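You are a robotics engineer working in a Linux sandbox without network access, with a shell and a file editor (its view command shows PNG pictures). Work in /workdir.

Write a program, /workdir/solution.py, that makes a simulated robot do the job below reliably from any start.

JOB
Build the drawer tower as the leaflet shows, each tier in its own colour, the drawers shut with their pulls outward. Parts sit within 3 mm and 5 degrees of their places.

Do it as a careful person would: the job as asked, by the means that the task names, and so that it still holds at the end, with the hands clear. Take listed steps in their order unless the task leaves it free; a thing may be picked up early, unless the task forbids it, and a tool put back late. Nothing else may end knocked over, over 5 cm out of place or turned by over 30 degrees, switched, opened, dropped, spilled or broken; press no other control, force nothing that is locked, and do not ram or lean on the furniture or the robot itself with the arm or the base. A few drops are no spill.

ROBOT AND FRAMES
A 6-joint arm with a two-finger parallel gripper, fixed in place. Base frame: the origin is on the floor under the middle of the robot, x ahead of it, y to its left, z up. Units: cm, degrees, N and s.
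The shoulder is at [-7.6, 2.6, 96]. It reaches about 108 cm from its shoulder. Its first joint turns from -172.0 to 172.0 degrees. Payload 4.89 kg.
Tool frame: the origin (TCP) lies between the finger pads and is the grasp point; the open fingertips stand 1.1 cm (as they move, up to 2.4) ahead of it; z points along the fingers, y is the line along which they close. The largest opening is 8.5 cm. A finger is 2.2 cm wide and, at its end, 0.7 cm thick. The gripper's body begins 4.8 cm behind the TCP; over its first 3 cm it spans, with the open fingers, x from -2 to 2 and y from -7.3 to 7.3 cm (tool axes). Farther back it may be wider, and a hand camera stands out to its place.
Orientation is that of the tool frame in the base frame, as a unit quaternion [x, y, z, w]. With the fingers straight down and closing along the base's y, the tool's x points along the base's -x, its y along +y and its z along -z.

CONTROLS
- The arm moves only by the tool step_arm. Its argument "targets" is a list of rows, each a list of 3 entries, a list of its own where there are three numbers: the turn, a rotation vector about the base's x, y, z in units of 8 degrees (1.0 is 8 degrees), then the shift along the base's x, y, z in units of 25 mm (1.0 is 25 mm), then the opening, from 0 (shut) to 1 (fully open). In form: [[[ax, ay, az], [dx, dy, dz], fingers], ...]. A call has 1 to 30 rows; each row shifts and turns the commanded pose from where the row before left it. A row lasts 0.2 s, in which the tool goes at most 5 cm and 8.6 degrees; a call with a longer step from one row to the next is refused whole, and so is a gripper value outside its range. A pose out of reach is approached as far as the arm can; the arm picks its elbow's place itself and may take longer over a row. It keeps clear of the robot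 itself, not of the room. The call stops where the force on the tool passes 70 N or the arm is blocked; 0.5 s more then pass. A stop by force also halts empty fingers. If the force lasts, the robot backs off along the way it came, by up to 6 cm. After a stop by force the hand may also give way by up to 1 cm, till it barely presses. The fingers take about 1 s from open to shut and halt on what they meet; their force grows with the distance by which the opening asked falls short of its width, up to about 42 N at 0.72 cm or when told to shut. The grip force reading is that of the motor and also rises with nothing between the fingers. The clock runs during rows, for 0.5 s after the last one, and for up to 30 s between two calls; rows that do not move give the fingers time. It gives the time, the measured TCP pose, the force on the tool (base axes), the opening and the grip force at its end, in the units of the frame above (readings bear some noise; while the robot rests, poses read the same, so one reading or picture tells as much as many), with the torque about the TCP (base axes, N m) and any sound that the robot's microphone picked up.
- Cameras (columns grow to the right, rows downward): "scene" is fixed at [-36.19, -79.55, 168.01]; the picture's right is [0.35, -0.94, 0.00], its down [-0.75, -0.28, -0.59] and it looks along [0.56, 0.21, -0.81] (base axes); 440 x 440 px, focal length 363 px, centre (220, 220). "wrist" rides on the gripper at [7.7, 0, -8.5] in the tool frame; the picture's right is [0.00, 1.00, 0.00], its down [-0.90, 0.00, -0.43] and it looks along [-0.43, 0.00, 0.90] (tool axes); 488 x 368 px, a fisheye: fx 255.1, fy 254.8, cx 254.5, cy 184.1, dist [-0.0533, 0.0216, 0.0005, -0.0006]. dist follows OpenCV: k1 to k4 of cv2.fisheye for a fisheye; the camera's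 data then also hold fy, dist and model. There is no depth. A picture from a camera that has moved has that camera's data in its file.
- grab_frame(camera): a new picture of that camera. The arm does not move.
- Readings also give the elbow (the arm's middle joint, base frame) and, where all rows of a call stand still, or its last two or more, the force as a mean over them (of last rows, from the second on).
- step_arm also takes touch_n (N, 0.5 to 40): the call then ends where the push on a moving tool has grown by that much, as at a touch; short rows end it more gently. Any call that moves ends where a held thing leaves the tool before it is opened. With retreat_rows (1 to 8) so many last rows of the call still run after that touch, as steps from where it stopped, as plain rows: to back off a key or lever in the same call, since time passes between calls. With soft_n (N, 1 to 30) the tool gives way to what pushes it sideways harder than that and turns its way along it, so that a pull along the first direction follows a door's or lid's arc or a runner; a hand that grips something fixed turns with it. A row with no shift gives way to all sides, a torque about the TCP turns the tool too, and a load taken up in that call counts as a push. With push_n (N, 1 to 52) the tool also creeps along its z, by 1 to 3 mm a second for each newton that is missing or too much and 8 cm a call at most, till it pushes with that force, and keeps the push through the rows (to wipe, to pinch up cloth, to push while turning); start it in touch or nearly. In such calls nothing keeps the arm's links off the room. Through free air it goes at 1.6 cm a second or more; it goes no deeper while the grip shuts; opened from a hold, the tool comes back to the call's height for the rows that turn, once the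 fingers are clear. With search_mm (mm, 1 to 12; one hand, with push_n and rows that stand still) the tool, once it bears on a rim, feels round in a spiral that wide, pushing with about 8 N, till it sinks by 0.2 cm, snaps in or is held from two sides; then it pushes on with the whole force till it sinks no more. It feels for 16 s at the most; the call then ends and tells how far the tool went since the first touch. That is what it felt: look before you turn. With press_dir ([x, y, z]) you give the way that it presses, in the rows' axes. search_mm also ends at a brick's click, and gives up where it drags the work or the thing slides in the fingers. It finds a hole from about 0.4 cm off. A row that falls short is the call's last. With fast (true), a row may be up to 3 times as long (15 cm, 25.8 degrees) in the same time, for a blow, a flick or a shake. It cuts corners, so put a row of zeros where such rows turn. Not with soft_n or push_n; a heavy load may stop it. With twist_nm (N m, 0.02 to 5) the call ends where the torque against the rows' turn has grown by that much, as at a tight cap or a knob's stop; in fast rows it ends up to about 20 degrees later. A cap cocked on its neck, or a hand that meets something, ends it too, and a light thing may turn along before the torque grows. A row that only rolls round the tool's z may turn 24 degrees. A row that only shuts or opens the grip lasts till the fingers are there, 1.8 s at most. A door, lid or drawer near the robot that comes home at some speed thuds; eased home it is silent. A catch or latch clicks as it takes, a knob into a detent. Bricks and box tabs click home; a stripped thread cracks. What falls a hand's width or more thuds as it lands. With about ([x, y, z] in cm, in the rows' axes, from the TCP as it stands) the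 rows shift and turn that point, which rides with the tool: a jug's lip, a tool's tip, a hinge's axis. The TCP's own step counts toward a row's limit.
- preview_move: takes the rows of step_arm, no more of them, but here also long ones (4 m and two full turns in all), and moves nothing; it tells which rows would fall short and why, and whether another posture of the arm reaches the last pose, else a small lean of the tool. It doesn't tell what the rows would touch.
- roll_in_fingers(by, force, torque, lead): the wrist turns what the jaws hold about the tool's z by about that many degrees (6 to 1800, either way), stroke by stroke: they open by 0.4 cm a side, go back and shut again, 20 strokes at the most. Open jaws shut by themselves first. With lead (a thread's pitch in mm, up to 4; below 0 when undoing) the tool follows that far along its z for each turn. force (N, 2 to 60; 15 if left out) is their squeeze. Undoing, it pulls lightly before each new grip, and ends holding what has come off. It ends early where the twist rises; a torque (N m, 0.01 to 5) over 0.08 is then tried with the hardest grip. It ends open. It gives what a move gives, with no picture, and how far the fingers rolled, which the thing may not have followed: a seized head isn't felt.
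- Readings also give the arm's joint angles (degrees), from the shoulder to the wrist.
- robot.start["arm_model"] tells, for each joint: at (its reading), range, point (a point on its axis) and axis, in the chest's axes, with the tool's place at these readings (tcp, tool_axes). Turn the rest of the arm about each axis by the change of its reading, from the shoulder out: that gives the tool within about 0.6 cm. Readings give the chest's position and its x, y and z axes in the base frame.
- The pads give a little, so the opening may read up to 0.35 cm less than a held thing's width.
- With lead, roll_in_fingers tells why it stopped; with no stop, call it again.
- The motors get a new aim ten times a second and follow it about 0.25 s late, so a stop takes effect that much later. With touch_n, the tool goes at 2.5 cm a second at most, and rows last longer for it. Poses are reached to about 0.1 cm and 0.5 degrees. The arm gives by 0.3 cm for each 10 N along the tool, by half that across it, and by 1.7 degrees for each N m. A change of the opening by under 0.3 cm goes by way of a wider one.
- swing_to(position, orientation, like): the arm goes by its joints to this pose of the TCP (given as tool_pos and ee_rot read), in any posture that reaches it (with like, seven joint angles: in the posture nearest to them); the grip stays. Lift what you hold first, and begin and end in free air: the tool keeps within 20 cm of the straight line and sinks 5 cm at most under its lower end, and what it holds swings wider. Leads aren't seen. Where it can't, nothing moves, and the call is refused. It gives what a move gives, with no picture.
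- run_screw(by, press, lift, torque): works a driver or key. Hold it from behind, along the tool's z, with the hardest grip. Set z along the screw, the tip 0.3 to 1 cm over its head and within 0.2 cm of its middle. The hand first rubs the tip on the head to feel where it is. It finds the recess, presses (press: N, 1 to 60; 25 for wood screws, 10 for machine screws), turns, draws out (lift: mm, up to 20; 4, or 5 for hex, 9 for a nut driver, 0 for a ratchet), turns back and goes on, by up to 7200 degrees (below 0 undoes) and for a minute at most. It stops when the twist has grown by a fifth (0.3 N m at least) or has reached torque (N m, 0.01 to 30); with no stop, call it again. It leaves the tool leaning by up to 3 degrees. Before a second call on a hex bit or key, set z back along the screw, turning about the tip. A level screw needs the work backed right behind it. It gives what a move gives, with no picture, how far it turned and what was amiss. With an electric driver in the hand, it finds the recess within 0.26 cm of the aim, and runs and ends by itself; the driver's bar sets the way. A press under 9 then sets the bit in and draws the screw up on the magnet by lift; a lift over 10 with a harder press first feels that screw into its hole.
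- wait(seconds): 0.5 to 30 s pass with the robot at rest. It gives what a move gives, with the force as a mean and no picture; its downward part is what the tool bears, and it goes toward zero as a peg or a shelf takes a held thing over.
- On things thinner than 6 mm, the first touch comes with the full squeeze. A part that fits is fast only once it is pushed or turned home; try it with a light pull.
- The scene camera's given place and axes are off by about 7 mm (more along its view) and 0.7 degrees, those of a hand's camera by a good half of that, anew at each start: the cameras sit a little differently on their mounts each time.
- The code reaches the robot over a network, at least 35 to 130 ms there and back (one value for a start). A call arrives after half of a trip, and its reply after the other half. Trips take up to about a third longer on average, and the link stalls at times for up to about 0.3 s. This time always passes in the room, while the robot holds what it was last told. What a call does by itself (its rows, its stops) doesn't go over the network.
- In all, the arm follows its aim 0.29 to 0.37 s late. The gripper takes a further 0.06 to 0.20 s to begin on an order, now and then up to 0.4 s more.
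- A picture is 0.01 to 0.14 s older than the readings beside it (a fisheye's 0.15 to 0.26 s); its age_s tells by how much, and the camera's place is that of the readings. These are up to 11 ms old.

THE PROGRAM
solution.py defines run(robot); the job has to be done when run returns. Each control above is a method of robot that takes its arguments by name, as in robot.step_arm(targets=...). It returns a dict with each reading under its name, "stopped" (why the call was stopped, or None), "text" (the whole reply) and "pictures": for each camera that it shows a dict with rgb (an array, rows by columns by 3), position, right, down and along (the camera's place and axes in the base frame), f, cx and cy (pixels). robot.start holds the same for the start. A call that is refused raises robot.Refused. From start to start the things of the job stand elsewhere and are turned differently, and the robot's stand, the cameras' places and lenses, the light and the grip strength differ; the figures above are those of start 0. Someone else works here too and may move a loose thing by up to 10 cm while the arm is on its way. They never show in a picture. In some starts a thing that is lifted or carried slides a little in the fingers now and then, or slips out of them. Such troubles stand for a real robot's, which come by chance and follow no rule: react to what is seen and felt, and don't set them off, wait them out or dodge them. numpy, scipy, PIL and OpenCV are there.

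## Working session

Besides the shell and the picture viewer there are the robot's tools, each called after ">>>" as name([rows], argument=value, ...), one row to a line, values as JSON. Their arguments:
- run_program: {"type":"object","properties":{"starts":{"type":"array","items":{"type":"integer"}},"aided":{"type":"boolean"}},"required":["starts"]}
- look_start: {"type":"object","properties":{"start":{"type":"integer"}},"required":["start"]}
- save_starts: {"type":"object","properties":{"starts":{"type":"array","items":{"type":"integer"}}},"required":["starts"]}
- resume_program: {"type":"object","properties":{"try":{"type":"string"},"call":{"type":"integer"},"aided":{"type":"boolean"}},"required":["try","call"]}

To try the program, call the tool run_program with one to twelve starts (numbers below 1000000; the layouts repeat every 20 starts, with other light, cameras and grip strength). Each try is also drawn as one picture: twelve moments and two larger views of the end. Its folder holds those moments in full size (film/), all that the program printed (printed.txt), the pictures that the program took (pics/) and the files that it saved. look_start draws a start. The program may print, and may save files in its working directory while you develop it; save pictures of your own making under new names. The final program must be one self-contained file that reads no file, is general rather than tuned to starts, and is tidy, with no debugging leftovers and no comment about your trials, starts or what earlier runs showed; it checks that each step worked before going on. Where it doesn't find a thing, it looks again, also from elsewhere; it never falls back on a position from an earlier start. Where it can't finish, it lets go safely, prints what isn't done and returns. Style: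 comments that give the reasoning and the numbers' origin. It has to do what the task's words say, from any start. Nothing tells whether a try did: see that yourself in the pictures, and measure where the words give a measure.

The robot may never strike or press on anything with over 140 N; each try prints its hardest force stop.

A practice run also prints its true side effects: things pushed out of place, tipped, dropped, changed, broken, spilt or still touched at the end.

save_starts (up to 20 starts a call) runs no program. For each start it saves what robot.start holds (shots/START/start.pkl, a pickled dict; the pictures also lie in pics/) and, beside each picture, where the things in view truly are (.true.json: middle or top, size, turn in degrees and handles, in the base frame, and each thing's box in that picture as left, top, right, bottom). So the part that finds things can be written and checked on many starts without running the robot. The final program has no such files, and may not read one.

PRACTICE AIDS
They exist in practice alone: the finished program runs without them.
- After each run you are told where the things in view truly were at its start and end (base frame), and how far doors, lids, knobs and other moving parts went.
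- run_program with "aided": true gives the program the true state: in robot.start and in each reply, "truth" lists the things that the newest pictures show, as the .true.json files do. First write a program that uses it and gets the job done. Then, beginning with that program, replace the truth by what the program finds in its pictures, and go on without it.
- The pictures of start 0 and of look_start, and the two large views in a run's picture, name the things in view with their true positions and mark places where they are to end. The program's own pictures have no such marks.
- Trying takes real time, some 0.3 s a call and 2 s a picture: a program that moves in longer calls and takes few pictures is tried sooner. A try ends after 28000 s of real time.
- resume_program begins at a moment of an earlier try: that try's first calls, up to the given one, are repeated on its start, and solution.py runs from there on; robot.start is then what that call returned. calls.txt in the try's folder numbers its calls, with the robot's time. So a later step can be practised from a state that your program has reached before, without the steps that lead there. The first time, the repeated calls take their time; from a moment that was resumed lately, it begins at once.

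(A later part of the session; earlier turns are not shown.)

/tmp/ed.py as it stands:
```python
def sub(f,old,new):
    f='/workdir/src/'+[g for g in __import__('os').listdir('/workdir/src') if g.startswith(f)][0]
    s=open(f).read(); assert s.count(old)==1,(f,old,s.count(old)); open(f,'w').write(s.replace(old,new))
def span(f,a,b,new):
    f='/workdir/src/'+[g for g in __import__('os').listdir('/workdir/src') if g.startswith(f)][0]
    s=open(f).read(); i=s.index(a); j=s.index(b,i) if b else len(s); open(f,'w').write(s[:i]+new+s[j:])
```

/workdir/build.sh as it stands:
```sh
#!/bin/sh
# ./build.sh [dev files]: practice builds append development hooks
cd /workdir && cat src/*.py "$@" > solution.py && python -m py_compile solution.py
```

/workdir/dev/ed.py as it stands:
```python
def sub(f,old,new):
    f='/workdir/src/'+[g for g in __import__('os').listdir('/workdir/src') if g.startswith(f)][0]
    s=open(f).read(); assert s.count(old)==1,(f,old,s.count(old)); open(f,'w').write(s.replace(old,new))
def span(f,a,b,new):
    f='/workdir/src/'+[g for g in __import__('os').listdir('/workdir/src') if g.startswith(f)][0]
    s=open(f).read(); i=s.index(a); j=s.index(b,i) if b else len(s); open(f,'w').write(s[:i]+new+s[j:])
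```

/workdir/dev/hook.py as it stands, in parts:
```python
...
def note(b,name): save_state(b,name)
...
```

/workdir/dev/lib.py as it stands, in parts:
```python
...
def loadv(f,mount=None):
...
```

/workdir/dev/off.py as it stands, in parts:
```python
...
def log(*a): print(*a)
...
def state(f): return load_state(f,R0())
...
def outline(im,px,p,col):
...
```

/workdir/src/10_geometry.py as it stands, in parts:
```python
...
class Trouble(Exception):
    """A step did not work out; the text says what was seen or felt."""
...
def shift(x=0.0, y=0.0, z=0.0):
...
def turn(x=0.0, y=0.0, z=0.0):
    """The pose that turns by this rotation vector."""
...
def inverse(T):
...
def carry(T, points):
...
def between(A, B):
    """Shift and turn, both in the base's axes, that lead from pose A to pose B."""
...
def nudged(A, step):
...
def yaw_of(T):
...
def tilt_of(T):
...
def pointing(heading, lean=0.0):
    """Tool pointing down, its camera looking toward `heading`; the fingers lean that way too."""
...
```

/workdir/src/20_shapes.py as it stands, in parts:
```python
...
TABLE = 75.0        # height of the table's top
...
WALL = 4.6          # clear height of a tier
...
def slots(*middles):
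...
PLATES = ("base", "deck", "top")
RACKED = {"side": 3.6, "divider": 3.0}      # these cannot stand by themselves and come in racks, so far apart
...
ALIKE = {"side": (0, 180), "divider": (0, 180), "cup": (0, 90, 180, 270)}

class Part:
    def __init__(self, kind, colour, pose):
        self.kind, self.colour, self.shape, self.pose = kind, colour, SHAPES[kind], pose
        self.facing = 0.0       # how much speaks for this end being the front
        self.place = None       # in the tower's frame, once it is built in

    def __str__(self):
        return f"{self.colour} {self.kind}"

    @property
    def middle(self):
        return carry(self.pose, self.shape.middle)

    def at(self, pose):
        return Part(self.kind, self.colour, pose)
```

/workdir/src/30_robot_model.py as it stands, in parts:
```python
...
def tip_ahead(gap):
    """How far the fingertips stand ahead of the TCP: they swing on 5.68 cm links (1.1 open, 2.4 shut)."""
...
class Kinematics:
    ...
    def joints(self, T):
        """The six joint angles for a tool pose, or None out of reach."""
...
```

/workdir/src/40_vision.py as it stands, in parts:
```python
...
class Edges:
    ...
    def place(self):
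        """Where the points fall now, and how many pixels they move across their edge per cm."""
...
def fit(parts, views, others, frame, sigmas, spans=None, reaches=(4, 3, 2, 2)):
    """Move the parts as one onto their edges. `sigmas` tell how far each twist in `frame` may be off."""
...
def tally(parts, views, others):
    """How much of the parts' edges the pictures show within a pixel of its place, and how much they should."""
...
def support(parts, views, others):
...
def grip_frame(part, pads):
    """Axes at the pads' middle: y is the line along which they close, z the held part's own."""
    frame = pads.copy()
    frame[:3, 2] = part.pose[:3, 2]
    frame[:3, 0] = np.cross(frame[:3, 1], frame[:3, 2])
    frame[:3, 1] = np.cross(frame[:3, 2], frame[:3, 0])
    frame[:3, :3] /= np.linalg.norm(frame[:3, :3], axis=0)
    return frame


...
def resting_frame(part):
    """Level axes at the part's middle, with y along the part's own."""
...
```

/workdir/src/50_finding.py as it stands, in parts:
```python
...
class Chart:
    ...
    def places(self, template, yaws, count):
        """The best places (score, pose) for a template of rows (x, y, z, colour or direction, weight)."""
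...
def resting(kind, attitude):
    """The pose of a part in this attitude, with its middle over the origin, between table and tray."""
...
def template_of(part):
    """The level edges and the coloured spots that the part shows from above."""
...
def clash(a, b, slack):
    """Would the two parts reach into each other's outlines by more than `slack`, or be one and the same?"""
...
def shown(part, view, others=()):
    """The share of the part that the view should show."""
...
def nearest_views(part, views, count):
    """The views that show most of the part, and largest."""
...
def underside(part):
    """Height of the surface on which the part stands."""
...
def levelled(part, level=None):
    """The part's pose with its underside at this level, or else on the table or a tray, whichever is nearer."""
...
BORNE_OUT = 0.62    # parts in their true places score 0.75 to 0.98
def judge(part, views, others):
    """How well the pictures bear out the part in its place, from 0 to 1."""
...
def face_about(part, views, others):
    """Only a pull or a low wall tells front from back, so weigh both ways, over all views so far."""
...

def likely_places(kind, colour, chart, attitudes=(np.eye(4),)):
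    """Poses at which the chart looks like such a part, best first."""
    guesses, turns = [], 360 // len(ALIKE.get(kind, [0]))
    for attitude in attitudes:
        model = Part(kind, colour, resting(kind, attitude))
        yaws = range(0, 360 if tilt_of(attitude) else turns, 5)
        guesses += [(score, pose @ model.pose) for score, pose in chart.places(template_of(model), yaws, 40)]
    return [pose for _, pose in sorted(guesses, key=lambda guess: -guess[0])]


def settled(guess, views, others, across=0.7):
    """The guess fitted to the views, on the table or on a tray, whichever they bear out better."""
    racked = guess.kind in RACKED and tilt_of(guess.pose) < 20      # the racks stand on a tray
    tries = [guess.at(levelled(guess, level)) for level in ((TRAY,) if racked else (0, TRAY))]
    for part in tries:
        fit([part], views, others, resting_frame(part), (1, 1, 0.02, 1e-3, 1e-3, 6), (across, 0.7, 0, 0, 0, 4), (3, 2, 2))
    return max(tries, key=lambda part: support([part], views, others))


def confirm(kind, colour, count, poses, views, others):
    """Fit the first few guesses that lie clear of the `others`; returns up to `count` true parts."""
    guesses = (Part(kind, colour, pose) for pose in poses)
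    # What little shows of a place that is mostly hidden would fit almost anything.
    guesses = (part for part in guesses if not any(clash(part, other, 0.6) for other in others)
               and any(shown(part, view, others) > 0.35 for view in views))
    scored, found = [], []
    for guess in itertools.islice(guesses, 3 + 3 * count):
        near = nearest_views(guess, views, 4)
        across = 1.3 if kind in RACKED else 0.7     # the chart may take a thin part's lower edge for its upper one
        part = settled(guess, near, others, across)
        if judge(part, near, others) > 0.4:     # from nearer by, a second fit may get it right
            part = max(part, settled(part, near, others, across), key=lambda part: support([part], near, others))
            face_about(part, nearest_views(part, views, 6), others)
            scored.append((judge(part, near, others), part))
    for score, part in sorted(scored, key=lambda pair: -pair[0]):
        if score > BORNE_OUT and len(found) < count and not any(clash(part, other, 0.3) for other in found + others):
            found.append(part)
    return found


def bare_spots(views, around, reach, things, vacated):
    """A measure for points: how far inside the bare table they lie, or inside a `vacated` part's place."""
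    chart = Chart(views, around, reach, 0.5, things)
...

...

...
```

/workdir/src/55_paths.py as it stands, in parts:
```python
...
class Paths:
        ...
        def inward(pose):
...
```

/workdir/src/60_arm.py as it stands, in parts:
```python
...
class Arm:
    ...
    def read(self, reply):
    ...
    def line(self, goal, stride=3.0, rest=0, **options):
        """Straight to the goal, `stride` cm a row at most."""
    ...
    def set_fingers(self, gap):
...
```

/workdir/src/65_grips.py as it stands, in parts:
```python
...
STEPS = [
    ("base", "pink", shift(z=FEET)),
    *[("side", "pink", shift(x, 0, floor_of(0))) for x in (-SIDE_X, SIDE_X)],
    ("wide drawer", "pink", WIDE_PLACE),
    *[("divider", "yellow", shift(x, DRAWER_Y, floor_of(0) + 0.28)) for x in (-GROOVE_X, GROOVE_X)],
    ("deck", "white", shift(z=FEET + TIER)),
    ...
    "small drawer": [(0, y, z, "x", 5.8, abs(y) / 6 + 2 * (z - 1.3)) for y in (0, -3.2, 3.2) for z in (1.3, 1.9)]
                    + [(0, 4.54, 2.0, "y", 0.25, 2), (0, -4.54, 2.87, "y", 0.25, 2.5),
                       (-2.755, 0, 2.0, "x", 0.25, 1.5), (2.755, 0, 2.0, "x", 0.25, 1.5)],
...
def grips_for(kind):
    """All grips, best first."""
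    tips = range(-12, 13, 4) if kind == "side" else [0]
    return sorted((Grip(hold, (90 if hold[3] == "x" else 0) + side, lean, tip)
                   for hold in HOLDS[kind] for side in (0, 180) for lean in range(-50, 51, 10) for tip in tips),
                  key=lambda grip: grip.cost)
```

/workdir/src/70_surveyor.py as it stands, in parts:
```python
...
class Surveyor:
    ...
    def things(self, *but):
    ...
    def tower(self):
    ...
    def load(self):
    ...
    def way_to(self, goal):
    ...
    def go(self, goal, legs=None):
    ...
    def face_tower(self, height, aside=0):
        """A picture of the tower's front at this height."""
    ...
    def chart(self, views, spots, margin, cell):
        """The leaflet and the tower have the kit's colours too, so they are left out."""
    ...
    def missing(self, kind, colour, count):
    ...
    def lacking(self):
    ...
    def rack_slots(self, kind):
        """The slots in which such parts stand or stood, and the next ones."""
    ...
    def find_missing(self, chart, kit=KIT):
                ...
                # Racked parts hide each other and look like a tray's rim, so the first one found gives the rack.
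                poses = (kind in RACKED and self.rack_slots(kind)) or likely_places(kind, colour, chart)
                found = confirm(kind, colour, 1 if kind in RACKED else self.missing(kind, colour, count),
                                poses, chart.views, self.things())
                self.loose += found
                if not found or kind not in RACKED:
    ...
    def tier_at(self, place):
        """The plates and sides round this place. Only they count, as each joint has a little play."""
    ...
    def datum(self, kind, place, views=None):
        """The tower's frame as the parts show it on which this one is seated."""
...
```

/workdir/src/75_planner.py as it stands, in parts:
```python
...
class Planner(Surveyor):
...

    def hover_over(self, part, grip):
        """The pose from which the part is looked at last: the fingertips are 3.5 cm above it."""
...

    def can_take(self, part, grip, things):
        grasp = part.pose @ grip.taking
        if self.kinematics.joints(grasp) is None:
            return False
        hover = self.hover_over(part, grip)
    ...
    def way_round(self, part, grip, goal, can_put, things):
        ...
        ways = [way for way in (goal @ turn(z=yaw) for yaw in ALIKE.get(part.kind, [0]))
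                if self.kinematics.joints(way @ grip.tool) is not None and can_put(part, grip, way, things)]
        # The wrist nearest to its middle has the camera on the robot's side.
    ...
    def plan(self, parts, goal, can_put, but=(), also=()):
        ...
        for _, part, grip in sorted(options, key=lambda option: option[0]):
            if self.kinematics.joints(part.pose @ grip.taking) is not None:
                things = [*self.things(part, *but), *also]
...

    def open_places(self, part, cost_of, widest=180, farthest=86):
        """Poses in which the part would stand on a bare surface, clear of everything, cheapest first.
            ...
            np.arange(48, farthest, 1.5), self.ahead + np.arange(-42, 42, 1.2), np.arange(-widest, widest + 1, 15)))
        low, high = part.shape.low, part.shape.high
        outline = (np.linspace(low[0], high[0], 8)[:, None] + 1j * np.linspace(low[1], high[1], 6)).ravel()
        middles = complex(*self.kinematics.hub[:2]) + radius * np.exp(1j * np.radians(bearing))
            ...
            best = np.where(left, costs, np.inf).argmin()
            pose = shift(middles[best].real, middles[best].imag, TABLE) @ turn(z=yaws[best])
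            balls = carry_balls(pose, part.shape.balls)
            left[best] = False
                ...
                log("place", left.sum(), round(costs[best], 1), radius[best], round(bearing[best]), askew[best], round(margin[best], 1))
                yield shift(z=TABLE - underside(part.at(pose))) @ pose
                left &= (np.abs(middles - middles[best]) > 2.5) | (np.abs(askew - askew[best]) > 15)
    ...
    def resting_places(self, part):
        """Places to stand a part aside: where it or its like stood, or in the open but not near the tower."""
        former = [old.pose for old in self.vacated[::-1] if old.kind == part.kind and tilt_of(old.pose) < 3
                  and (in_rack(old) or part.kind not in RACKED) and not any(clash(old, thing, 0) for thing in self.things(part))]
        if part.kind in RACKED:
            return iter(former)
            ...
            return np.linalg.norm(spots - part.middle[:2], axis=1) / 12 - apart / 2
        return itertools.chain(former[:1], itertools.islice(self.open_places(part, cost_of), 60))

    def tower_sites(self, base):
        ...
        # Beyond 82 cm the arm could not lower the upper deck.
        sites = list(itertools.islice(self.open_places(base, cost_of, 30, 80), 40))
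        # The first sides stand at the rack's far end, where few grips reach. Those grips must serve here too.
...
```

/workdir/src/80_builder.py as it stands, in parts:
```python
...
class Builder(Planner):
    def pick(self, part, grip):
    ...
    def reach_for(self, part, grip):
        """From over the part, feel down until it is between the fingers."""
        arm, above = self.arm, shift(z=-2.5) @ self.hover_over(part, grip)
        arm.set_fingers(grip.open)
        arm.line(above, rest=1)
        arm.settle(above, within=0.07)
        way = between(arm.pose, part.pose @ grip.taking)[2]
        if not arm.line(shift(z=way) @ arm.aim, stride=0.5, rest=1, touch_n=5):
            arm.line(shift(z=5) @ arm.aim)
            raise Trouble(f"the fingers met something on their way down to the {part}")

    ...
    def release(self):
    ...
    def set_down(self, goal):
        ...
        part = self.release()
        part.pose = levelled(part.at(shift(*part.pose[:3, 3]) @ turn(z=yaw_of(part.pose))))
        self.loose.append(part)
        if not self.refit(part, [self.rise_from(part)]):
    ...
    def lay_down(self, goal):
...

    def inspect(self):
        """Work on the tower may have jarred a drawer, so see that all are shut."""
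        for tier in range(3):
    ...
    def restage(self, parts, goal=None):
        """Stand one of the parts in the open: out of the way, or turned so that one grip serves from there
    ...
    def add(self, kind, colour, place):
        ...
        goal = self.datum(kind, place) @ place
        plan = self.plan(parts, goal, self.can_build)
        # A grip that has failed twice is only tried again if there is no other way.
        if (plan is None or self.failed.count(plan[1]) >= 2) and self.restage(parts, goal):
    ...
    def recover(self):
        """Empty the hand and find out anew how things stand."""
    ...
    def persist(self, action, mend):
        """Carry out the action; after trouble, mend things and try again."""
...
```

```bash
cd /workdir; for f in $(grep -l LOST runs/*/log.txt); do echo "== $f"; grep -B3 -A7 LOST $f | grep -E "plan|lifted|LOST|around|search|SOUND|gripped" | cut -c1-150; done 2>&1 | head -120
```

```text
== runs/025_start4/log.txt
plan yellow divider 0.0 [-64.57  47.26  74.05 121.31  90.    23.69] [-49.18  18.17 124.45 142.62  90.    16.15]
  gripped 0.28 25.9 [-0.04  0.19  0.07] [ 0.02  0.01  0.01 -0.08  0.08 -0.  ]
  LOST [ 50.09 -61.76  84.84] 0.0 stopped in row 7: the held thing left the tool; the commanded pose is now the measured one
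  gripped 0.4 27.7 [-0.17 -0.2   0.56] [-0.01 -0.01 -0.01 -0.11  0.12  0.02]
  lifted 0.4 [-0.08  0.05 -1.34] None
  LOST [50.36 12.26 88.01] 0.02 stopped in row 8: the held thing left the tool; the commanded pose is now the measured one
plan white deck 0.0 [  6.17  15.77 128.51 144.29  90.     5.63] [-52.79  16.1  116.79 132.89  90.   102.56]
  gripped 0.4 27.8 [ 0.02 -0.09 -0.13] [-0.08 -0.07 -0.08  0.23 -0.11 -0.13]
== runs/028_start3/log.txt
plan yellow divider 3.0 [-85.81  47.6   75.56 128.95  98.17  54.48] [-68.84  38.52  92.   137.44  82.77 -46.05]
  gripped 0.34 33.3 [-2.24  3.2   0.27] [-0.12 -0.18  0.08 -0.1  -0.06  0.08]
  LOST [ 21.8  -75.48  84.95] 0.0 stopped in row 7: the held thing left the tool; the commanded pose is now the measured one
== runs/042_start1006/log.txt
  lifted 0.41 [-0.07 -0.24 -3.86] 96.6
  LOST [ 40.83 -54.6   89.61] 0.01 stopped in row 7: the held thing left the tool; the commanded pose is now the measured one
around [ 40.83 -54.6   77.  ] 3 lacking []
== runs/046_start1101/log.txt
  lifted 0.39 [-0.19  0.01 -1.28] 514.5
  LOST [ 69.04 -40.2   92.94] 0.0 stopped in row 8: the held thing left the tool; the commanded pose is now the measured one
around [ 69.04 -40.2   77.  ] 3 lacking []
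search: lacking []
plan blue deck 0.0 [-40.71  46.58  76.08 122.66  90.     7.65] [-70.75  42.18  67.12 109.3   90.    65.14]
  gripped 0.32 39.4 [-0.13 -0.14  0.99] [-0.07 -0.07 -0.01  0.2   0.44  0.39]
  LOST [ 46.62 -38.08  81.89] 0.0 None
around [ 46.62 -38.08  77.  ] 3 lacking []
search: lacking []
plan blue top 0.0 [-57.03  27.54 113.87 141.41  90.   -98.93] [-72.53  35.58  71.67 107.25  90.   -25.86]
  gripped 5.81 42.5 [ 0.28  0.05 -0.2 ] [-0.02  0.02 -0.03 -0.09  0.17 -0.14]
  LOST [ 20.93 -79.18  82.48] 0.0 stopped in row 5: the held thing left the tool; the commanded pose is now the measured one
around [ 20.93 -79.18  77.  ] 3 lacking []
search: lacking []
  gripped 5.8 42.9 [0.02 0.11 0.57] [ 0.1  -0.04  0.02 -0.16 -0.2   0.09]
  LOST [  9.82 -66.82  82.38] 0.01 stopped in row 5: the held thing left the tool; the commanded pose is now the measured one
around [  9.82 -66.82  77.  ] 3 lacking []
search: lacking []
plan blue small drawer 0.5 [-97.84  37.48  94.61 132.09  90.    34.5 ] [-75.95  32.83  82.83 115.66  90.   -29.39]
== runs/046_start1110/log.txt
  gripped 5.77 22.9 [-0.05  0.05  0.21] [ 0.05  0.03  0.11 -0.16  0.01  0.  ]
  LOST [ 60.78 -40.45  82.45] 0.0 stopped in row 5: the held thing left the tool; the commanded pose is now the measured one
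around [ 60.78 -40.45  77.  ] 3 lacking []
search: lacking []
== runs/047_start1113/log.txt
  lifted 0.28 [ 0.09  0.16 -0.66] 222.2
  LOST [ 55.39 -51.55  88.15] 0.0 stopped in row 8: the held thing left the tool; the commanded pose is now the measured one
around [ 55.39 -51.55  77.  ] 3 lacking []
search: lacking []
plan pink wide drawer 3.0 [-57.06  53.1   60.81 104.24  92.52 -14.47] [-74.27  37.84  90.97 125.61  80.52  71.27]
  lifted 0.27 [ 0.07  0.14 -0.69] 266.9
  LOST [ 55.17 -57.42  89.92] 0.0 stopped in row 9: the held thing left the tool; the commanded pose is now the measured one
around [ 55.17 -57.42  77.  ] 3 lacking []
search: lacking []
plan pink wide drawer 2.0 [-58.89  54.75  59.95 114.69  90.    -6.41] [-70.47  37.68  91.92 129.6   90.    75.22]
  lifted 5.79 [-0.1  -0.02 -0.06] 869.5
  LOST [ 25.75 -50.12  89.97] 0.0 stopped in row 8: the held thing left the tool; the commanded pose is now the measured one
around [ 25.75 -50.12  77.  ] 3 lacking [('small drawer', 'white')]
== runs/047_start1117/log.txt
  lifted 0.43 [-0.11 -0.02 -1.31] 432.2
  LOST [ 59.32 -30.11  87.21] 0.0 stopped in row 8: the held thing left the tool; the commanded pose is now the measured one
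around [ 59.32 -30.11  77.  ] 3 lacking []
search: lacking []
plan white deck 0.0 [-38.24  32.22 103.11 135.33  90.     7.02] [-68.79  39.89  79.88 119.77  90.    79.57]
```

```bash
cd /workdir; grep -A14 -m1 LOST runs/025_start4/log.txt | cut -c1-170; echo; grep -A14 -m1 LOST runs/028_start3/log.txt | cut -c1-170; cat runs/028_start3/printed.txt | tail; ls runs/028_start3 | head -80
```

```text
  LOST [ 50.09 -61.76  84.84] 0.0 stopped in row 7: the held thing left the tool; the commanded pose is now the measured one
TROUBLE a part slipped out of the fingers call 143
  refit 32 blue small drawer 0.9 12.6 [-0.03  0.04  0.   -0.    0.   -0.28]
  refit 32 blue small drawer 0.86 5.5 [ 0.02  0.01 -0.   -0.    0.   -0.08]
  refit 32 pink cup 0.93 0.0 [ 0.01  0.14  0.   -0.   -0.    0.58]
  refit 32 blue side 0.91 0.0 [-0.01 -0.04 -0.   -0.   -0.   -0.02]
  refit 32 blue side 0.94 0.0 [ 0.   -0.02 -0.   -0.   -0.   -0.09]
  refit 32 white side 0.91 0.0 [-0.   -0.04 -0.   -0.   -0.   -0.3 ]
  refit 32 white side 0.92 0.0 [-0.04 -0.04  0.   -0.    0.   -0.11]
  refit 32 yellow divider 0.91 0.0 [-0.03  0.19 -0.   -0.   -0.   -0.05]
STEP 4 ('divider', 'yellow') 310.8 call 150
plan yellow divider 0.0 [ -64.55   47.1    74.36  121.46   90.   -156.22] [-49.18  18.17 124.45 142.62  90.    16.15]
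  refit 33 yellow divider 0.95 0.0 [ 0.02 -0.02 -0.   -0.    0.    0.04]
  gripped 0.29 25.7 [0.13 0.01 0.18] [-0.   -0.01  0.03  0.08 -0.24  0.07]
  lifted 0.29 [-0.22 -0.16  0.03] None

  LOST [ 21.8  -75.48  84.95] 0.0 stopped in row 7: the held thing left the tool; the commanded pose is now the measured one
TROUBLE a part slipped out of the fingers call 261 425.2
  refit 47 blue small drawer 0.89 18.2 [ 0.02  0.1   0.    0.    0.   -0.13]
  refit 48 blue small drawer 0.89 14.8 [ 0.01  0.01  0.   -0.   -0.   -0.13]
  refit 47 white small drawer 0.92 15.8 [ 0.06  0.04 -0.   -0.    0.    0.53]
  refit 49 pink cup 0.9 0.0 [-0.02  0.06  0.   -0.    0.    0.42]
  refit 47 blue side 0.86 0.0 [ 0.02  0.02  0.   -0.    0.    0.15]
  refit 47 blue side 0.97 0.0 [ 0.02  0.01  0.   -0.   -0.    0.1 ]
  refit 47 white side 0.92 0.0 [ 0.    0.    0.    0.    0.   -0.03]
  refit 47 white side 0.94 0.0 [-0.03  0.07  0.    0.    0.   -0.3 ]
around [ 21.8  -75.48  77.  ] 3 lacking []
search: lacking []
plan yellow divider 3.0 [-85.66  47.45  75.85 129.07  98.18  54.61] [-68.84  38.52  92.   137.44  82.77 -46.05]
  refit 50 yellow divider 0.91 0.0 [ 0.18  0.14  0.    0.    0.   -0.27]
  gripped 0.29 33.1 [-0.24  0.    0.16] [ 0.11 -0.02  0.16 -0.09 -0.06  0.28]
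Trouble: a part slipped out of the fingers.
Trouble: the yellow divider does not go in.
Trouble: the yellow divider does not go in.
Trouble: the yellow divider is not seen in the fingers.
Trouble: the yellow divider is not seen in the fingers.
Trouble: the yellow divider does not stand as it was last seen.
Trouble: no yellow divider was found.
Stopped: 7 tries in a row failed. Not done: yellow divider, white deck, white side, white side, blue deck, blue side, blue side, blue top, white small drawer, white small drawer, blue small drawer, blue small drawer, pink cup.
calls.txt
film
film.png
log.txt
pics
printed.txt
s00.st
s01.st
s02.st
s03.st
s04.st
s05.st
solution.py
t050.st
t051.st
t052.st
t053.st
t054.st
t055.st
t056.st
v001.pk
v002.pk
v003.pk
v004.pk
v005.pk
v006.pk
v007.pk
v008.pk
v009.pk
v010.pk
v011.pk
v012.pk
v013.pk
v014.pk
v015.pk
v016.pk
v017.pk
v018.pk
v019.pk
v020.pk
v021.pk
v022.pk
v023.pk
v024.pk
v025.pk
v026.pk
v027.pk
v028.pk
v029.pk
v030.pk
v031.pk
v032.pk
v033.pk
v034.pk
v035.pk
v036.pk
v037.pk
v038.pk
v039.pk
v040.pk
v041.pk
v042.pk
v043.pk
v044.pk
v045.pk
v046.pk
v047.pk
v048.pk
v049.pk
v050.pk
v051.pk
v052.pk
v053.pk
v054.pk
v055.pk
v056.pk
v057.pk
v058.pk
v059.pk
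v060.pk
```

```bash
cd /workdir; cat > /tmp/e2.py <<'EOF'
exec(open('/workdir/dev/ed.py').read())
sub('20','''

class Part:
''','''
# How the boxes may come to lie after a fall, nearest to upright first.
UPRIGHT, ON_BACK, UPSIDE_DOWN = np.eye(4), turn(x=-90), turn(x=180)
TUMBLED = {"small drawer": [ON_BACK, turn(y=90), turn(y=-90), UPSIDE_DOWN], "wide drawer": [ON_BACK],
           "cup": [ON_BACK, UPSIDE_DOWN]}


class Part:
''')
sub('20','''    def at(self, pose):
''','''    @property
    def upright(self):
        return tilt_of(self.pose) < 45

    def at(self, pose):
''')
sub('40','''    """Axes at the pads' middle: y is the line along which they close, z the held part's own."""
    frame = pads.copy()
    frame[:3, 2] = part.pose[:3, 2]
''','''    """Axes at the pads' middle: y is the line along which they close, z the held part's axis that points up."""
    frame = pads.copy()
    frame[:3, 2] = max([*part.pose[:3, :3].T, *-part.pose[:3, :3].T], key=lambda axis: axis[2])
''')
span('50','def likely_places(','def settled(','''def likely_places(kind, colour, chart, attitude):
    """Poses at which the chart looks like such a part in this attitude, best first."""
    model = Part(kind, colour, resting(kind, attitude))
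    yaws = range(0, 360 // len(ALIKE.get(kind, [0])) if model.upright else 360, 5)
    return [pose @ model.pose for _, pose in chart.places(template_of(model), yaws, 40)]


''')
span('50','def confirm(','def bare_spots(','''def propped(part, views, others):
    """The part as it is or, if the views clearly bear that out better, with one side up on a tray's rim."""
    frame, tries = resting_frame(part), [part]
    for axis, angle in itertools.product("xy", (-12, -6, 6, 12)):
        tries.append(settled(part.at(frame @ turn(**{axis: angle}) @ inverse(frame) @ part.pose), views, others))
        fit(tries[-1:], views, others, resting_frame(tries[-1]), (0.3, 0.3, 0.3, 3, 3, 2), (0, 0, 0.3, 3, 3, 0))
    return max(tries, key=lambda trial: support([trial], views, others) + 0.1 * (trial is part))


def fitted_guesses(kind, colour, count, poses, views, others, fallen):
    """The parts that the views bear out at the first `count` poses that lie clear of the `others`."""
    guesses = (Part(kind, colour, pose) for pose in poses)
    # What little shows of a place that is mostly hidden would fit almost anything.
    guesses = (part for part in guesses if not any(clash(part, other, 0.6) for other in others)
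               and any(shown(part, view, others) > 0.35 for view in views))
    for guess in itertools.islice(guesses, count):
        near = nearest_views(guess, views, 4)
        across = 1.3 if kind in RACKED else 0.7     # the chart may take a thin part's lower edge for its upper one
        part = settled(guess, near, others, across)
        if judge(part, near, others) > 0.4:     # from nearer by, a second fit may get it right
            part = max(part, settled(part, near, others, across), key=lambda part: support([part], near, others))
            if fallen and kind not in RACKED and support([part], near, others) < 0.8:
                part = propped(part, near, others)
            face_about(part, nearest_views(part, views, 6), others)
            log("  guess", part, part.middle, round(tilt_of(part.pose)), round(judge(part, near, others), 2), np.round(tally([part], near, others))) if fallen else None
            yield judge(part, near, others), part


def confirm(kind, colour, count, choices, views, others, fallen):
    """Up to `count` true parts. Each of the choices is a list of poses in one attitude, best first."""
    scored = [pair for poses in choices for pair in fitted_guesses(kind, colour, 3 + 3 * count, poses, views, others, fallen)]
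    found = []
    for score, part in sorted(scored, key=lambda pair: -pair[0]):
        if score > BORNE_OUT and len(found) < count and not any(clash(part, other, 0.3) for other in found + others):
            found.append(part)
    return found


''')
sub('70','''                poses = (kind in RACKED and self.rack_slots(kind)) or likely_places(kind, colour, chart)
                found = confirm(kind, colour, 1 if kind in RACKED else self.missing(kind, colour, count),
                                poses, chart.views, self.things())
''','''                slots = kind in RACKED and self.rack_slots(kind)
                fallen = bool(self.surveyed)    # once the work has begun, a missing part may have been dropped
                choices = [slots or likely_places(kind, colour, chart, attitude)
                           for attitude in [UPRIGHT, *TUMBLED.get(kind, []) * fallen]]
                found = confirm(kind, colour, 1 if kind in RACKED else self.missing(kind, colour, count),
                                choices, chart.views, self.things(), fallen)
''')
sub('65','''                    + [(0, 4.54, 2.0, "y", 0.25, 2), (0, -4.54''','''                    + [(x, 4.54, 2.0, "y", 0.25, 2 + abs(x)) for x in (0, -0.9, 0.9)]
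                    + [(0, -4.54''')
sub('65','''    tips = range(-12, 13, 4) if kind == "side" else [0]
''','''    tips = range(-12, 13, 4) if kind == "side" else [0]
    leans = range(-170, 181, 10) if kind in TUMBLED else range(-50, 51, 10)
''')
sub('65','for lean in range(-50, 51, 10) for tip','for lean in leans for tip')
span('75','    def hover_over(','    def can_take(','''    def reaches(self, tool):
        """Leaning by over 55 degrees, the hand would come too near the table."""
        return tilt_of(tool) > 125 and self.kinematics.joints(tool) is not None

    def hover_over(self, part, grip, height=3.5):
        """The pose from which the part is looked at last, with the fingertips so far above it.

        It lies straight above the grasp, but back along the fingers for a tumbled part, which may be open to the side.
        """
        grasp = part.pose @ grip.taking
        way = np.array([0, 0, 1]) if part.upright else grasp[:3, 2] / grasp[2, 2]
        top = carry(part.pose, part.shape.corners)[:, 2].max()
        return shift(*way * (top + height - carry(grasp, [0, 0, tip_ahead(grip.width)])[2])) @ grasp

''')
sub('75','''        if self.kinematics.joints(grasp) is None:
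            return False''','''        if not self.reaches(grasp):
            return False''')
sub('75','if self.kinematics.joints(way @ grip.tool) is not None and can_put(','if self.reaches(way @ grip.tool) and can_put(')
sub('75','if self.kinematics.joints(part.pose @ grip.taking) is not None:','if self.reaches(part.pose @ grip.taking):')
sub('75','def open_places(self, part, cost_of, widest=180, farthest=86):','def open_places(self, part, cost_of, attitude=UPRIGHT, widest=180, farthest=86):')
sub('75','        low, high = part.shape.low, part.shape.high\n','        low, high = np.sort(carry(attitude, part.shape.outline[0]), 0)\n')
sub('75','''            pose = shift(middles[best].real, middles[best].imag, TABLE) @ turn(z=yaws[best])
''','''            pose = levelled(part.at(shift(middles[best].real, middles[best].imag) @ turn(z=yaws[best]) @ attitude), 0)
''')
sub('75','yield shift(z=TABLE - underside(part.at(pose))) @ pose','yield pose')
sub('75','''        """Places to stand a part aside: where it or its like stood, or in the open but not near the tower."""''',
'''        """Places to stand a part aside: where it or its like stood, or in the open but not near the tower.

        The hand turns a tumbled part by a quarter at most, so that may have to lie in another way first.
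        """''')
sub('75','''        return itertools.chain(former[:1], itertools.islice(self.open_places(part, cost_of), 60))
''','''        attitudes = [UPRIGHT] if part.upright else [UPRIGHT, *TUMBLED.get(part.kind, [])]
        return itertools.chain(former[:1], *(itertools.islice(self.open_places(part, cost_of, attitude), 60)
                                             for attitude in attitudes))
''')
sub('75','self.open_places(base, cost_of, 30, 80)','self.open_places(base, cost_of, widest=30, farthest=80)')
sub('80','''        arm, above = self.arm, shift(z=-2.5) @ self.hover_over(part, grip)
''','''        arm, above, grasp = self.arm, self.hover_over(part, grip, 1.0), part.pose @ grip.taking
''')
sub('80','''        way = between(arm.pose, part.pose @ grip.taking)[2]
        if not arm.line(shift(z=way) @ arm.aim, stride=0.5, rest=1, touch_n=5):
            arm.line(shift(z=5) @ arm.aim)
''','''        way = between(grasp, above)[:3] / between(grasp, above)[2]
        if not arm.line(shift(*way * between(arm.pose, grasp)[2]) @ arm.aim, stride=0.5, rest=1, touch_n=5):
            arm.line(shift(*way * 5) @ arm.aim)
''')
sub('80','''        part.pose = levelled(part.at(shift(*part.pose[:3, 3]) @ turn(z=yaw_of(part.pose))))
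''','''        part.pose = levelled(part.at(nudged(goal, between(goal, part.pose) * (1, 1, 1, 0, 0, 1))))
''')
sub('80','''        plan = self.plan(parts, goal, self.can_build)
        # A grip''','''        if any(self.restage([part], goal) or self.restage([part]) for part in parts if not part.upright):
            return
        if kind in PLATES:
            self.check_sides(place)
        plan = self.plan([part for part in parts if part.upright], goal, self.can_build)
        # A grip''')
sub('80','''    def inspect(self):
''','''    def leaning_out(self, side, views):
        """The pose of a side that has tipped outward, or None if it stands upright. The back wall keeps it from leaning in."""
        outward, others = np.sign(side.place[0, 3]), self.things(side)
        hinge = self.tower @ shift(*side.place[:3, 3]) @ shift(outward * side.shape.high[0])
        trials = [side.at(hinge @ turn(y=outward * lean) @ inverse(hinge) @ side.pose) for lean in (0, 12, 18, 24)]
        for trial, span in zip(trials, (0, 3, 3, 3)):
            fit([trial], views, others, hinge, (0.06, 0.1, 0.05, 1e-3, 0.5 + span, 0.4), (0, 0, 0, 0, span, 0), (3, 2, 2))
        best = max(trials, key=lambda trial: support([trial], views, others) + 0.1 * (trial is trials[0]))
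        log("  side", views[0].id, side, np.round([support([trial], views, others) for trial in trials], 2), "" if best is trials[0] else "LEANS %.1f" % tilt_of(best.pose))
        return None if best is trials[0] else best.pose

    def straighten(self, side, leaning):
        """Push the side with the shut fingers till it is 2 mm from upright; from there it falls back by itself."""
        arm, sign = self.arm, np.sign(side.place[0, 3])
        spot = self.tower @ shift(*side.place[:3, 3]) @ shift(sign * (side.shape.high[0] + 0.2 + 1.1), 0, 3 + tip_ahead(0))
        outward, headings = sign * self.tower[:3, 0], (0, 180)
        arm.set_fingers(0)
        home = next((home for home in (spot @ pointing(heading) for heading in headings)
                     if self.way_to(shift(*outward * 3.5 + [0, 0, 4]) @ home)), None)
        if home is None:
            raise Trouble(f"the {side} leans and cannot be reached")
        self.go(shift(*outward * 3.5 + [0, 0, 4]) @ home)
        if arm.line(shift(*outward * 3.5) @ home, stride=0.5, touch_n=4):
            arm.line(home, stride=0.3, rest=1, touch_n=3)
        log("  straightened", arm.stopped, arm.force, between(home, arm.pose))
        arm.line(shift(*outward * 1.5 + [0, 0, 4]) @ arm.aim, stride=1.0)

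    def check_sides(self, place):
        """Before a plate goes on: a side that has been brushed and tipped by over 10 degrees stays so, and would miss its slots."""
        below = place @ shift(z=-WALL)
        sides = [part for part in self.built if part.kind == "side"][-2:]
        for _ in range(3):
            views = self.face_tower(below[2, 3] + 2)
            self.datum("side", below, views)
            tipped = [(side, pose) for side in sides if (pose := self.leaning_out(side, views)) is not None]
            if not tipped:
                return
            for side, pose in tipped:
                self.straighten(side, pose)
        raise Trouble(f"the {tipped[0][0]} does not stand upright")

    def inspect(self):
''')
EOF
python /tmp/e2.py; ./build.sh dev/hook.py; cat > /tmp/c.py <<'EOF'
exec(open('/workdir/dev/off.py').read())
import os
def at(run,i):
    f='runs/%s/v%03d.pk'%(run,i); d=pickle.load(open(f,'rb')); v=loadv(f); return v,[Part(*p) for p in d[4]]
b=state('runs/047_start1120/s06.st')
for i in range(32,50):
    v,ps=at('047_start1120',i)
    for s in b.built[1:3]: b.leaning_out(s,[v])
EOF
python /tmp/c.py
```

```text
  side 032 pink side [0.75 0.36 0.32 0.24] 
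  side 032 pink side [0. 0. 0. 0.] 
  side 033 pink side [0.81 0.3  0.18 0.22] 
  side 033 pink side [0.25 0.28 0.   0.  ] 
  side 034 pink side [0.86 0.24 0.16 0.17] 
  side 034 pink side [0.39 0.67 0.67 0.64] LEANS 14.4
  side 035 pink side [0. 0. 0. 0.] 
  side 035 pink side [0. 0. 0. 0.] 
  side 036 pink side [0. 0. 0. 0.] 
  side 036 pink side [0. 0. 0. 0.] 
  side 037 pink side [0.76 0.3  0.2  0.2 ] 
  side 037 pink side [0.26 0.83 0.83 0.46] LEANS 14.3
  side 038 pink side [0.76 0.32 0.22 0.23] 
  side 038 pink side [0.19 0.76 0.76 0.49] LEANS 14.5
  side 039 pink side [0.93 0.27 0.2  0.21] 
  side 039 pink side [0.18 0.84 0.81 0.38] LEANS 13.7
  side 040 pink side [0. 0. 0. 0.] 
  side 040 pink side [0. 0. 0. 0.] 
  side 041 pink side [0. 0. 0. 0.] 
  side 041 pink side [0. 0. 0. 0.] 
  side 042 pink side [0.87 0.27 0.2  0.2 ] 
  side 042 pink side [0.16 0.78 0.76 0.26] LEANS 13.9
  side 043 pink side [0.72 0.27 0.2  0.14] 
  side 043 pink side [0.18 0.81 0.81 0.39] LEANS 13.8
  side 044 pink side [0.76 0.3  0.21 0.2 ] 
  side 044 pink side [0.18 0.75 0.63 0.31] LEANS 14.6
  side 045 pink side [0.82 0.24 0.19 0.12] 
  side 045 pink side [0. 0. 0. 0.] 
  side 046 pink side [0. 0. 0. 0.] 
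  side 046 pink side [0. 0. 0. 0.] 
  side 047 pink side [0.11 0.16 0.14 0.2 ] 
  side 047 pink side [0. 0. 0. 0.] 
  side 048 pink side [0.76 0.28 0.28 0.26] 
  side 048 pink side [0.25 0.88 0.75 0.49] LEANS 14.6
  side 049 pink side [0.47 0.37 0.4  0.33] 
  side 049 pink side [0. 0. 0. 0.] 
```

```bash
cd /workdir; cat > /tmp/e3.py <<'EOF'
exec(open('/workdir/dev/ed.py').read())
span('80','    def leaning_out(','    def inspect(','''    def leans(self, side, views):
        """Has this built side tipped outward? The back wall keeps it from tipping inward."""
        sign, others = np.sign(side.place[0, 3]), self.things(side)
        hinge = self.tower @ shift(*side.place[:3, 3]) @ shift(sign * side.shape.high[0])
        scores = []
        for lean, span in ((0, 0), (13, 3), (19, 3)):
            trial = side.at(hinge @ turn(y=sign * lean) @ inverse(hinge) @ side.pose)
            fit([trial], views, others, hinge, (0.06, 0.1, 0.05, 1e-3, 0.5 + span, 0.4), (0, 0, 0, 0, span, 0), (3, 2, 2))
            scores.append(support([trial], views, others))
        log("  side", views[0].id, side, np.round(scores, 2), "LEANS" * bool(max(scores) > scores[0] + 0.15))
        return max(scores) > scores[0] + 0.15

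    def straighten(self, side):
        """Push the side with the shut fingers till it is 2 mm from upright; from there it falls back by itself."""
        arm, sign = self.arm, np.sign(side.place[0, 3])
        outward = sign * self.tower[:3, 0]
        spot = self.tower @ shift(*side.place[:3, 3]) @ shift(sign * (side.shape.high[0] + 0.2 + 1.1), 0, 3 + tip_ahead(0))
        beside = shift(*outward * 3.5) @ spot
        arm.set_fingers(0)
        hand = next((pointing(heading) for heading in (0, 180) if self.way_to(beside @ shift(z=4) @ pointing(heading))), None)
        if hand is None:
            raise Trouble(f"the {side} leans and cannot be reached")
        self.go(beside @ shift(z=4) @ hand)
        if arm.line(beside @ hand, stride=0.5, touch_n=4):
            arm.line(spot @ hand, stride=0.3, rest=1, touch_n=3)
        log("  straightened", arm.stopped, arm.force, between(spot @ hand, arm.pose))
        arm.line(shift(*outward * 1.5) @ shift(z=4) @ arm.aim, stride=1.0)

    def check_sides(self, place):
        """Before a plate is fetched for this place: a side that was tipped by over 10 degrees stays so, and would miss its slots."""
        below = place @ shift(z=-WALL)
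        for last in (False, False, True):
            views = self.face_tower(below[2, 3] + 2)
            self.datum("side", below, views)
            tipped = [side for side in self.tier_at(below) if side.kind == "side" and self.leans(side, views)]
            if not tipped:
                return
            if last:
                raise Trouble(f"the {tipped[0]} does not stand upright")
            for side in tipped:
                self.straighten(side)

''')
EOF
python /tmp/e3.py; cat > dev/e50.py <<'EOF'

# practice only: lay parts down tumbled, forget them, and let the recovery find and right them
def tumble(b, kind, colour, attitudes, drop=1.0):
    part = next(p for p in b.loose if (p.kind, p.colour) == (kind, colour))
    for i, attitude in enumerate(attitudes):
        cost = lambda spots: np.linalg.norm(spots - part.middle[:2], axis=1) / 12
        for spot in itertools.islice(b.open_places(part, cost, attitude), 60):
            plan = b.plan([part], spot, b.can_lower)
            if plan: break
        else:
            log('TEST no way to tumble', part); return
        b.pick(*plan[:2])
        if i < len(attitudes) - 1:
            b.lay_down(plan[2]); continue
        b.go(shift(z=3) @ plan[2] @ inverse(b.in_hand))
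        b.arm.line(shift(z=drop) @ plan[2] @ inverse(b.in_hand), stride=.5, touch_n=4)
        b.release(); b.arm.line(shift(z=7) @ b.arm.aim, stride=1.)
    log('TEST tumbled', part, part.middle, round(tilt_of(part.pose)))
    b.recover()
    for _ in range(4):
        fallen = [p for p in b.loose if not p.upright]
        log('TEST fallen', [(str(p), p.middle.round(1), p.pose[2, :3].round(1)) for p in fallen], b.lacking())
        if not fallen: break
        b.persist(lambda: b.restage(fallen[:1]), b.recover)

def tip_side(b, side):
    arm, sign = b.arm, np.sign(side.place[0, 3])
    spot = b.tower @ shift(*side.place[:3, 3]) @ shift(-sign * (0.435 + 1.1 + .6), 0, 3.6 + tip_ahead(0))
    arm.set_fingers(0)
    hand = next(pointing(h) for h in (0, 180) if b.way_to(spot @ shift(z=4) @ pointing(h)))
    b.go(spot @ shift(z=4) @ hand); arm.line(spot @ hand, stride=.5, touch_n=4)
    arm.line(spot @ shift(sign * 1.65) @ hand, stride=.2, touch_n=2, rest=1)
    log('TEST tipped', arm.stopped)
    arm.line(shift(z=5) @ arm.aim)

def build(b):
    b.persist(b.take_stock, lambda: None)
    tests = TESTS[int(os.path.basename(os.getcwd()).split('start')[-1]) % len(TESTS)] if 'start' in os.getcwd() else TESTS[int(b.arm.kinematics.hub[0] * 1e4) % len(TESTS)]
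    for test in tests:
        log('STEP TEST', test[:2], b.arm.reply['time'], 'call', b.robot.n); note(b, 'x%d.st' % tests.index(test))
        try:
            if test[0] == 'lean':
                while len(b.built) < 3: b.persist(lambda: b.add(*STEPS[len(b.built)]), b.recover)
                for side in b.built[1:3]:
                    tip_side(b, side); b.check_sides(STEPS[6][2])
            else: tumble(b, *test)
        except Trouble as t:
            log('TEST TROUBLE', t); b.recover()
Builder.build = build
TESTS = [[('small drawer', 'white', [ON_BACK]), ('small drawer', 'blue', [turn(y=90)]), ('cup', 'pink', [ON_BACK]), ('lean',)],
         [('small drawer', 'blue', [ON_BACK, UPSIDE_DOWN]), ('wide drawer', 'pink', [ON_BACK]), ('cup', 'pink', [ON_BACK, UPSIDE_DOWN]), ('small drawer', 'white', [turn(y=-90)])]]
EOF
sed -i 's/^    tests = TESTS.*/    tests = TESTS[int(open("\/workdir\/dev\/which").read())]/' dev/e50.py; echo 0 > dev/which; ./build.sh dev/hook.py dev/e50.py
```

```text
(no output)
```

>>> run_program(starts=[1112])

```text
start 1112: the program ran to its end; ended at 733 s after 251 calls; force stops 0; side effects: white drawer is still touched; picture: runs/048_start1112/film.png
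truly, at the start (base frame, cm): tower base middle [46.5, -62.6, 77.8], turned -132.0 degrees; side panel middle [29.5, -87.5, 78.6], turned 135.0 degrees; side panel middle [26.9, -84.9, 78.6], turned 135.0 degrees; wide drawer middle [63.2, -43.6, 77.6], turned -50.0 degrees; divider middle [14.3, -72.3, 77.3], turned 135.0 degrees; divider middle [12.2, -70.2, 77.3], turned 135.0 degrees; deck middle [62.1, -22.0, 78.2], turned -50.0 degrees; side panel middle [24.4, -82.4, 78.6], turned 135.0 degrees; side panel middle [21.8, -79.8, 78.6], turned 135.0 degrees; small drawer middle [37.1, -77.2, 77.6], turned 135.0 degrees; small drawer middle [29.2, -70.1, 77.6], turned -125.0 degrees; deck middle [73.3, -35.1, 78.2], turned -50.0 degrees; side panel middle [19.3, -77.3, 78.6], turned 135.0 degrees; side panel middle [16.7, -74.7, 78.6], turned 135.0 degrees; small drawer middle [18.7, -62.4, 77.6], turned -126.0 degrees; small drawer middle [29.8, -46.3, 77.1], turned 178.0 degrees
truly, at the end (base frame, cm): tower base middle [46.5, -62.6, 77.8], turned -132.0 degrees; side panel middle [29.5, -87.5, 78.6], turned 135.0 degrees; side panel middle [26.9, -84.9, 78.6], turned 135.0 degrees; wide drawer middle [63.2, -43.6, 77.6], turned -50.0 degrees; deck middle [62.1, -22.0, 78.2], turned -50.0 degrees; side panel middle [24.4, -82.4, 78.6], turned 135.0 degrees; side panel middle [21.8, -79.8, 78.6], turned 135.0 degrees; small drawer middle [38.5, -79.0, 81.5], turned 55.0 degrees; small drawer middle [29.2, -70.1, 77.6], turned -125.0 degrees; deck middle [73.3, -35.1, 78.2], turned -50.0 degrees; side panel middle [19.3, -77.3, 78.6], turned 135.0 degrees; small drawer middle [18.6, -62.4, 77.6], turned -127.0 degrees; small drawer middle [29.8, -46.3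, 77.1], turned 178.0 degrees; tower lid middle [52.2, -30.4, 76.7], turned -50.0 degrees; drawer tray middle [23.6, -72.4, 76.0], turned 135.0 degrees; drawer tower leaflet middle [64.6, -85.6, 88.3], turned -137.0 degrees
Trouble: the white small drawer does not stand as it was last seen.
Trouble: the white small drawer does not stand as it was last seen.
Trouble: the white small drawer does not stand as it was last seen.
Trouble: the white small drawer does not stand as it was last seen.
Trouble: the white small drawer does not stand as it was last seen.
Trouble: the white small drawer does not stand as it was last seen.
Trouble: the white small drawer does not stand as it was last seen.
Trouble: the white small drawer does not stand as it was last seen.
Trouble: the white small drawer does not stand as it was last seen.
Stopped: list.remove(x): x not in list. Not done: pink base, pink side, pink side, pink wide drawer, yellow divider, yellow divider, white deck, white side, white side, blue deck, blue side, blue side, blue top, white small drawer, white small drawer, blue small drawer, blue small drawer, pink cup.
The hand could not be taken away: the hand met something on its way.
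```

```bash
cd /workdir; grep -v "^place" runs/048_start1112/log.txt | cut -c1-170 | head -70
```

```text
mount [ 0.23 -0.03  0.23 -0.23  0.22  0.02] -0.010000000000000009 [0.01 0.06 0.  ]
leaflet 0.96 [-0.99  1.78  0.    0.   -0.   -1.67]
  refit 9 blue top 0.88 20.4 [-0.   -0.01 -0.01  0.    0.   -0.03]
  refit 12 blue deck 0.95 33.7 [ 0.    0.    0.    0.   -0.    0.02]
  refit 12 white deck 0.88 42.3 [ 0.    0.   -0.02  0.   -0.   -0.  ]
  refit 11 pink wide drawer 0.85 15.9 [ 0.01 -0.03 -0.01 -0.   -0.   -0.1 ]
search: lacking []
STEP TEST ('small drawer', 'white') 61.6 call 28
  refit 14 white small drawer 0.67 11.3 [ 0.12 -0.05  0.04 -0.    0.    0.59]
  gripped 0.29 28.2 [-0.15  0.11  0.15] [ 0.12 -0.02  0.06 -0.13 -0.06 -0.08]
  taken 15 white small drawer [-0.01  0.07  0.02  0.    0.03 -0.39]
  lifted 0.29 [-0.02  0.1  -0.72] 100.5
  held 16 white small drawer 0.71 0.76 0.81  [-0.02 -0.04 -0.   -0.3   0.17  0.07]
TEST tumbled white small drawer [ 38.39 -54.61  81.39] 90
  refit 17 pink base 0.86 44.9 [0.   0.04 0.02 0.   0.   0.03]
  refit 18 blue small drawer 0.78 13.9 [-0.28 -0.09 -0.5  -0.   -0.   -0.1 ]
  refit 19 blue small drawer 0.78 19.9 [ 0.03  0.02 -0.01  0.    0.    0.49]
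  refit 19 white small drawer 0.92 20.5 [-0.02 -0.11 -0.01 -0.   -0.   -0.26]
  refit 19 white side 0.81 0.0 [ 0.02 -0.1   0.   -0.   -0.    0.21]
  refit 19 white side 0.83 0.0 [ 0.03 -0.03 -0.01 -0.   -0.   -0.06]
  guess white small drawer [ 35.64 -55.03  77.58] 0 0.81 [37. 46.]
  guess white small drawer [ 35.43 -54.87  78.05] 12 0.92 [51. 55.]
  guess white small drawer [ 33.1  -55.99  77.58] 0 0.46 [21. 45.]
  guess white small drawer [ 33.91 -55.14  77.09] 0 0.41 [19. 46.]
  guess white small drawer [ 37.32 -55.94  77.86] 90 0.56 [17. 30.]
  guess white small drawer [ 35.17 -55.49  78.25] 90 0.66 [23. 35.]
  guess white small drawer [ 35.98 -54.83  78.4 ] 89 0.63 [17. 26.]
  guess white small drawer [ 37.34 -55.92  77.86] 90 0.45 [13. 29.]
  guess white small drawer [ 35.44 -54.87  78.42] 168 0.87 [31. 35.]
  guess white small drawer [ 35.47 -54.92  78.44] 169 0.89 [31. 34.]
  guess white small drawer [ 33.01 -56.14  78.01] 176 0.56 [13. 24.]
around [ 37.44 -58.25  77.  ] 3 lacking [('small drawer', 'white')]
  refit 25 pink base 0.81 53.1 [-0.03  0.02  0.    0.   -0.   -0.06]
  refit 21 blue top 0.9 29.7 [0.02 0.03 0.   0.   0.   0.09]
  refit 27 blue deck 0.9 49.8 [-0.02  0.02  0.02  0.   -0.    0.02]
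  refit 20 white deck 0.96 48.1 [ 0.04 -0.05 -0.04  0.   -0.   -0.04]
  refit 26 pink wide drawer 0.85 19.9 [-0.05  0.07  0.    0.    0.    0.05]
  refit 23 blue small drawer 0.88 16.5 [ 0.39  0.18  0.51 -0.    0.    0.97]
  refit 22 blue small drawer 0.86 23.8 [ 0.03 -0.02 -0.    0.   -0.   -0.02]
  refit 25 white small drawer 0.87 26.0 [-0.02  0.03  0.    0.    0.   -0.18]
  refit 24 pink cup 0.77 0.0 [ 0.03 -0.01 -0.01  0.   -0.   -0.52]
  refit 24 blue side 0.81 0.0 [-0.01  0.03 -0.    0.   -0.   -0.02]
  refit 24 blue side 0.83 0.0 [ 0.03  0.02 -0.   -0.   -0.   -0.29]
  refit 24 white side 0.78 0.0 [ 0.    0.13 -0.   -0.   -0.   -0.29]
  refit 25 white side 0.82 0.0 [-0.03  0.03 -0.   -0.   -0.   -0.06]
  refit 25 pink side 0.87 0.0 [-0.02 -0.02  0.    0.    0.   -0.02]
  refit 25 pink side 0.79 0.0 [ 0.01 -0.01  0.01  0.   -0.   -0.2 ]
  refit 24 yellow divider 0.91 0.0 [-0.01  0.02 -0.   -0.   -0.   -0.12]
  refit 24 yellow divider 0.86 0.0 [-0.02  0.04 -0.   -0.   -0.   -0.18]
  guess white small drawer [ 35.44 -54.99  78.14] 9 0.83 [58. 69.]
  guess white small drawer [ 35.43 -55.    78.09] 9 0.82 [57. 69.]
  guess white small drawer [ 33.77 -56.73  77.59] 0 0.4 [26. 65.]
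  guess white small drawer [ 36.65 -57.84  77.58] 0 0.4 [29. 72.]
  guess white small drawer [ 34.78 -51.37  78.99] 90 0.39 [11. 28.]
  guess white small drawer [ 35.12 -55.53  78.36] 90 0.57 [28. 48.]
  guess white small drawer [ 35.74 -55.03  78.36] 90 0.54 [24. 44.]
  guess white small drawer [ 35.83 -54.75  78.36] 90 0.58 [28. 48.]
  guess white small drawer [ 35.77 -55.    78.36] 90 0.55 [21. 39.]
  guess white small drawer [ 35.42 -55.01  78.13] 171 0.73 [33. 45.]
  guess white small drawer [ 35.44 -54.92  77.59] 180 0.65 [26. 39.]
  guess white small drawer [ 35.03 -56.04  77.09] 180 0.39 [18. 46.]
search: lacking [('small drawer', 'white')]
TEST fallen [] [('small drawer', 'white')]
STEP TEST ('small drawer', 'blue') 174.5 call 70
  refit 28 blue small drawer 0.72 18.3 [ 0.02 -0.13  0.03  0.   -0.   -0.26]
  gripped 0.28 29.2 [ 0.34  0.06 -0.07] [-0.05 -0.08 -0.01 -0.13 -0.03 -0.08]
  taken 29 blue small drawer [-0.05  0.01  0.01 -0.13 -0.04  0.26]
  lifted 0.28 [ 0.09  0.18 -0.65] 217.0
  held 30 blue small drawer 0.76 0.88 0.93  [ 0.01 -0.02 -0.02  0.01  0.01 -0.12]
TEST tumbled blue small drawer [ 48.69 -45.39  78.8 ] 90
```

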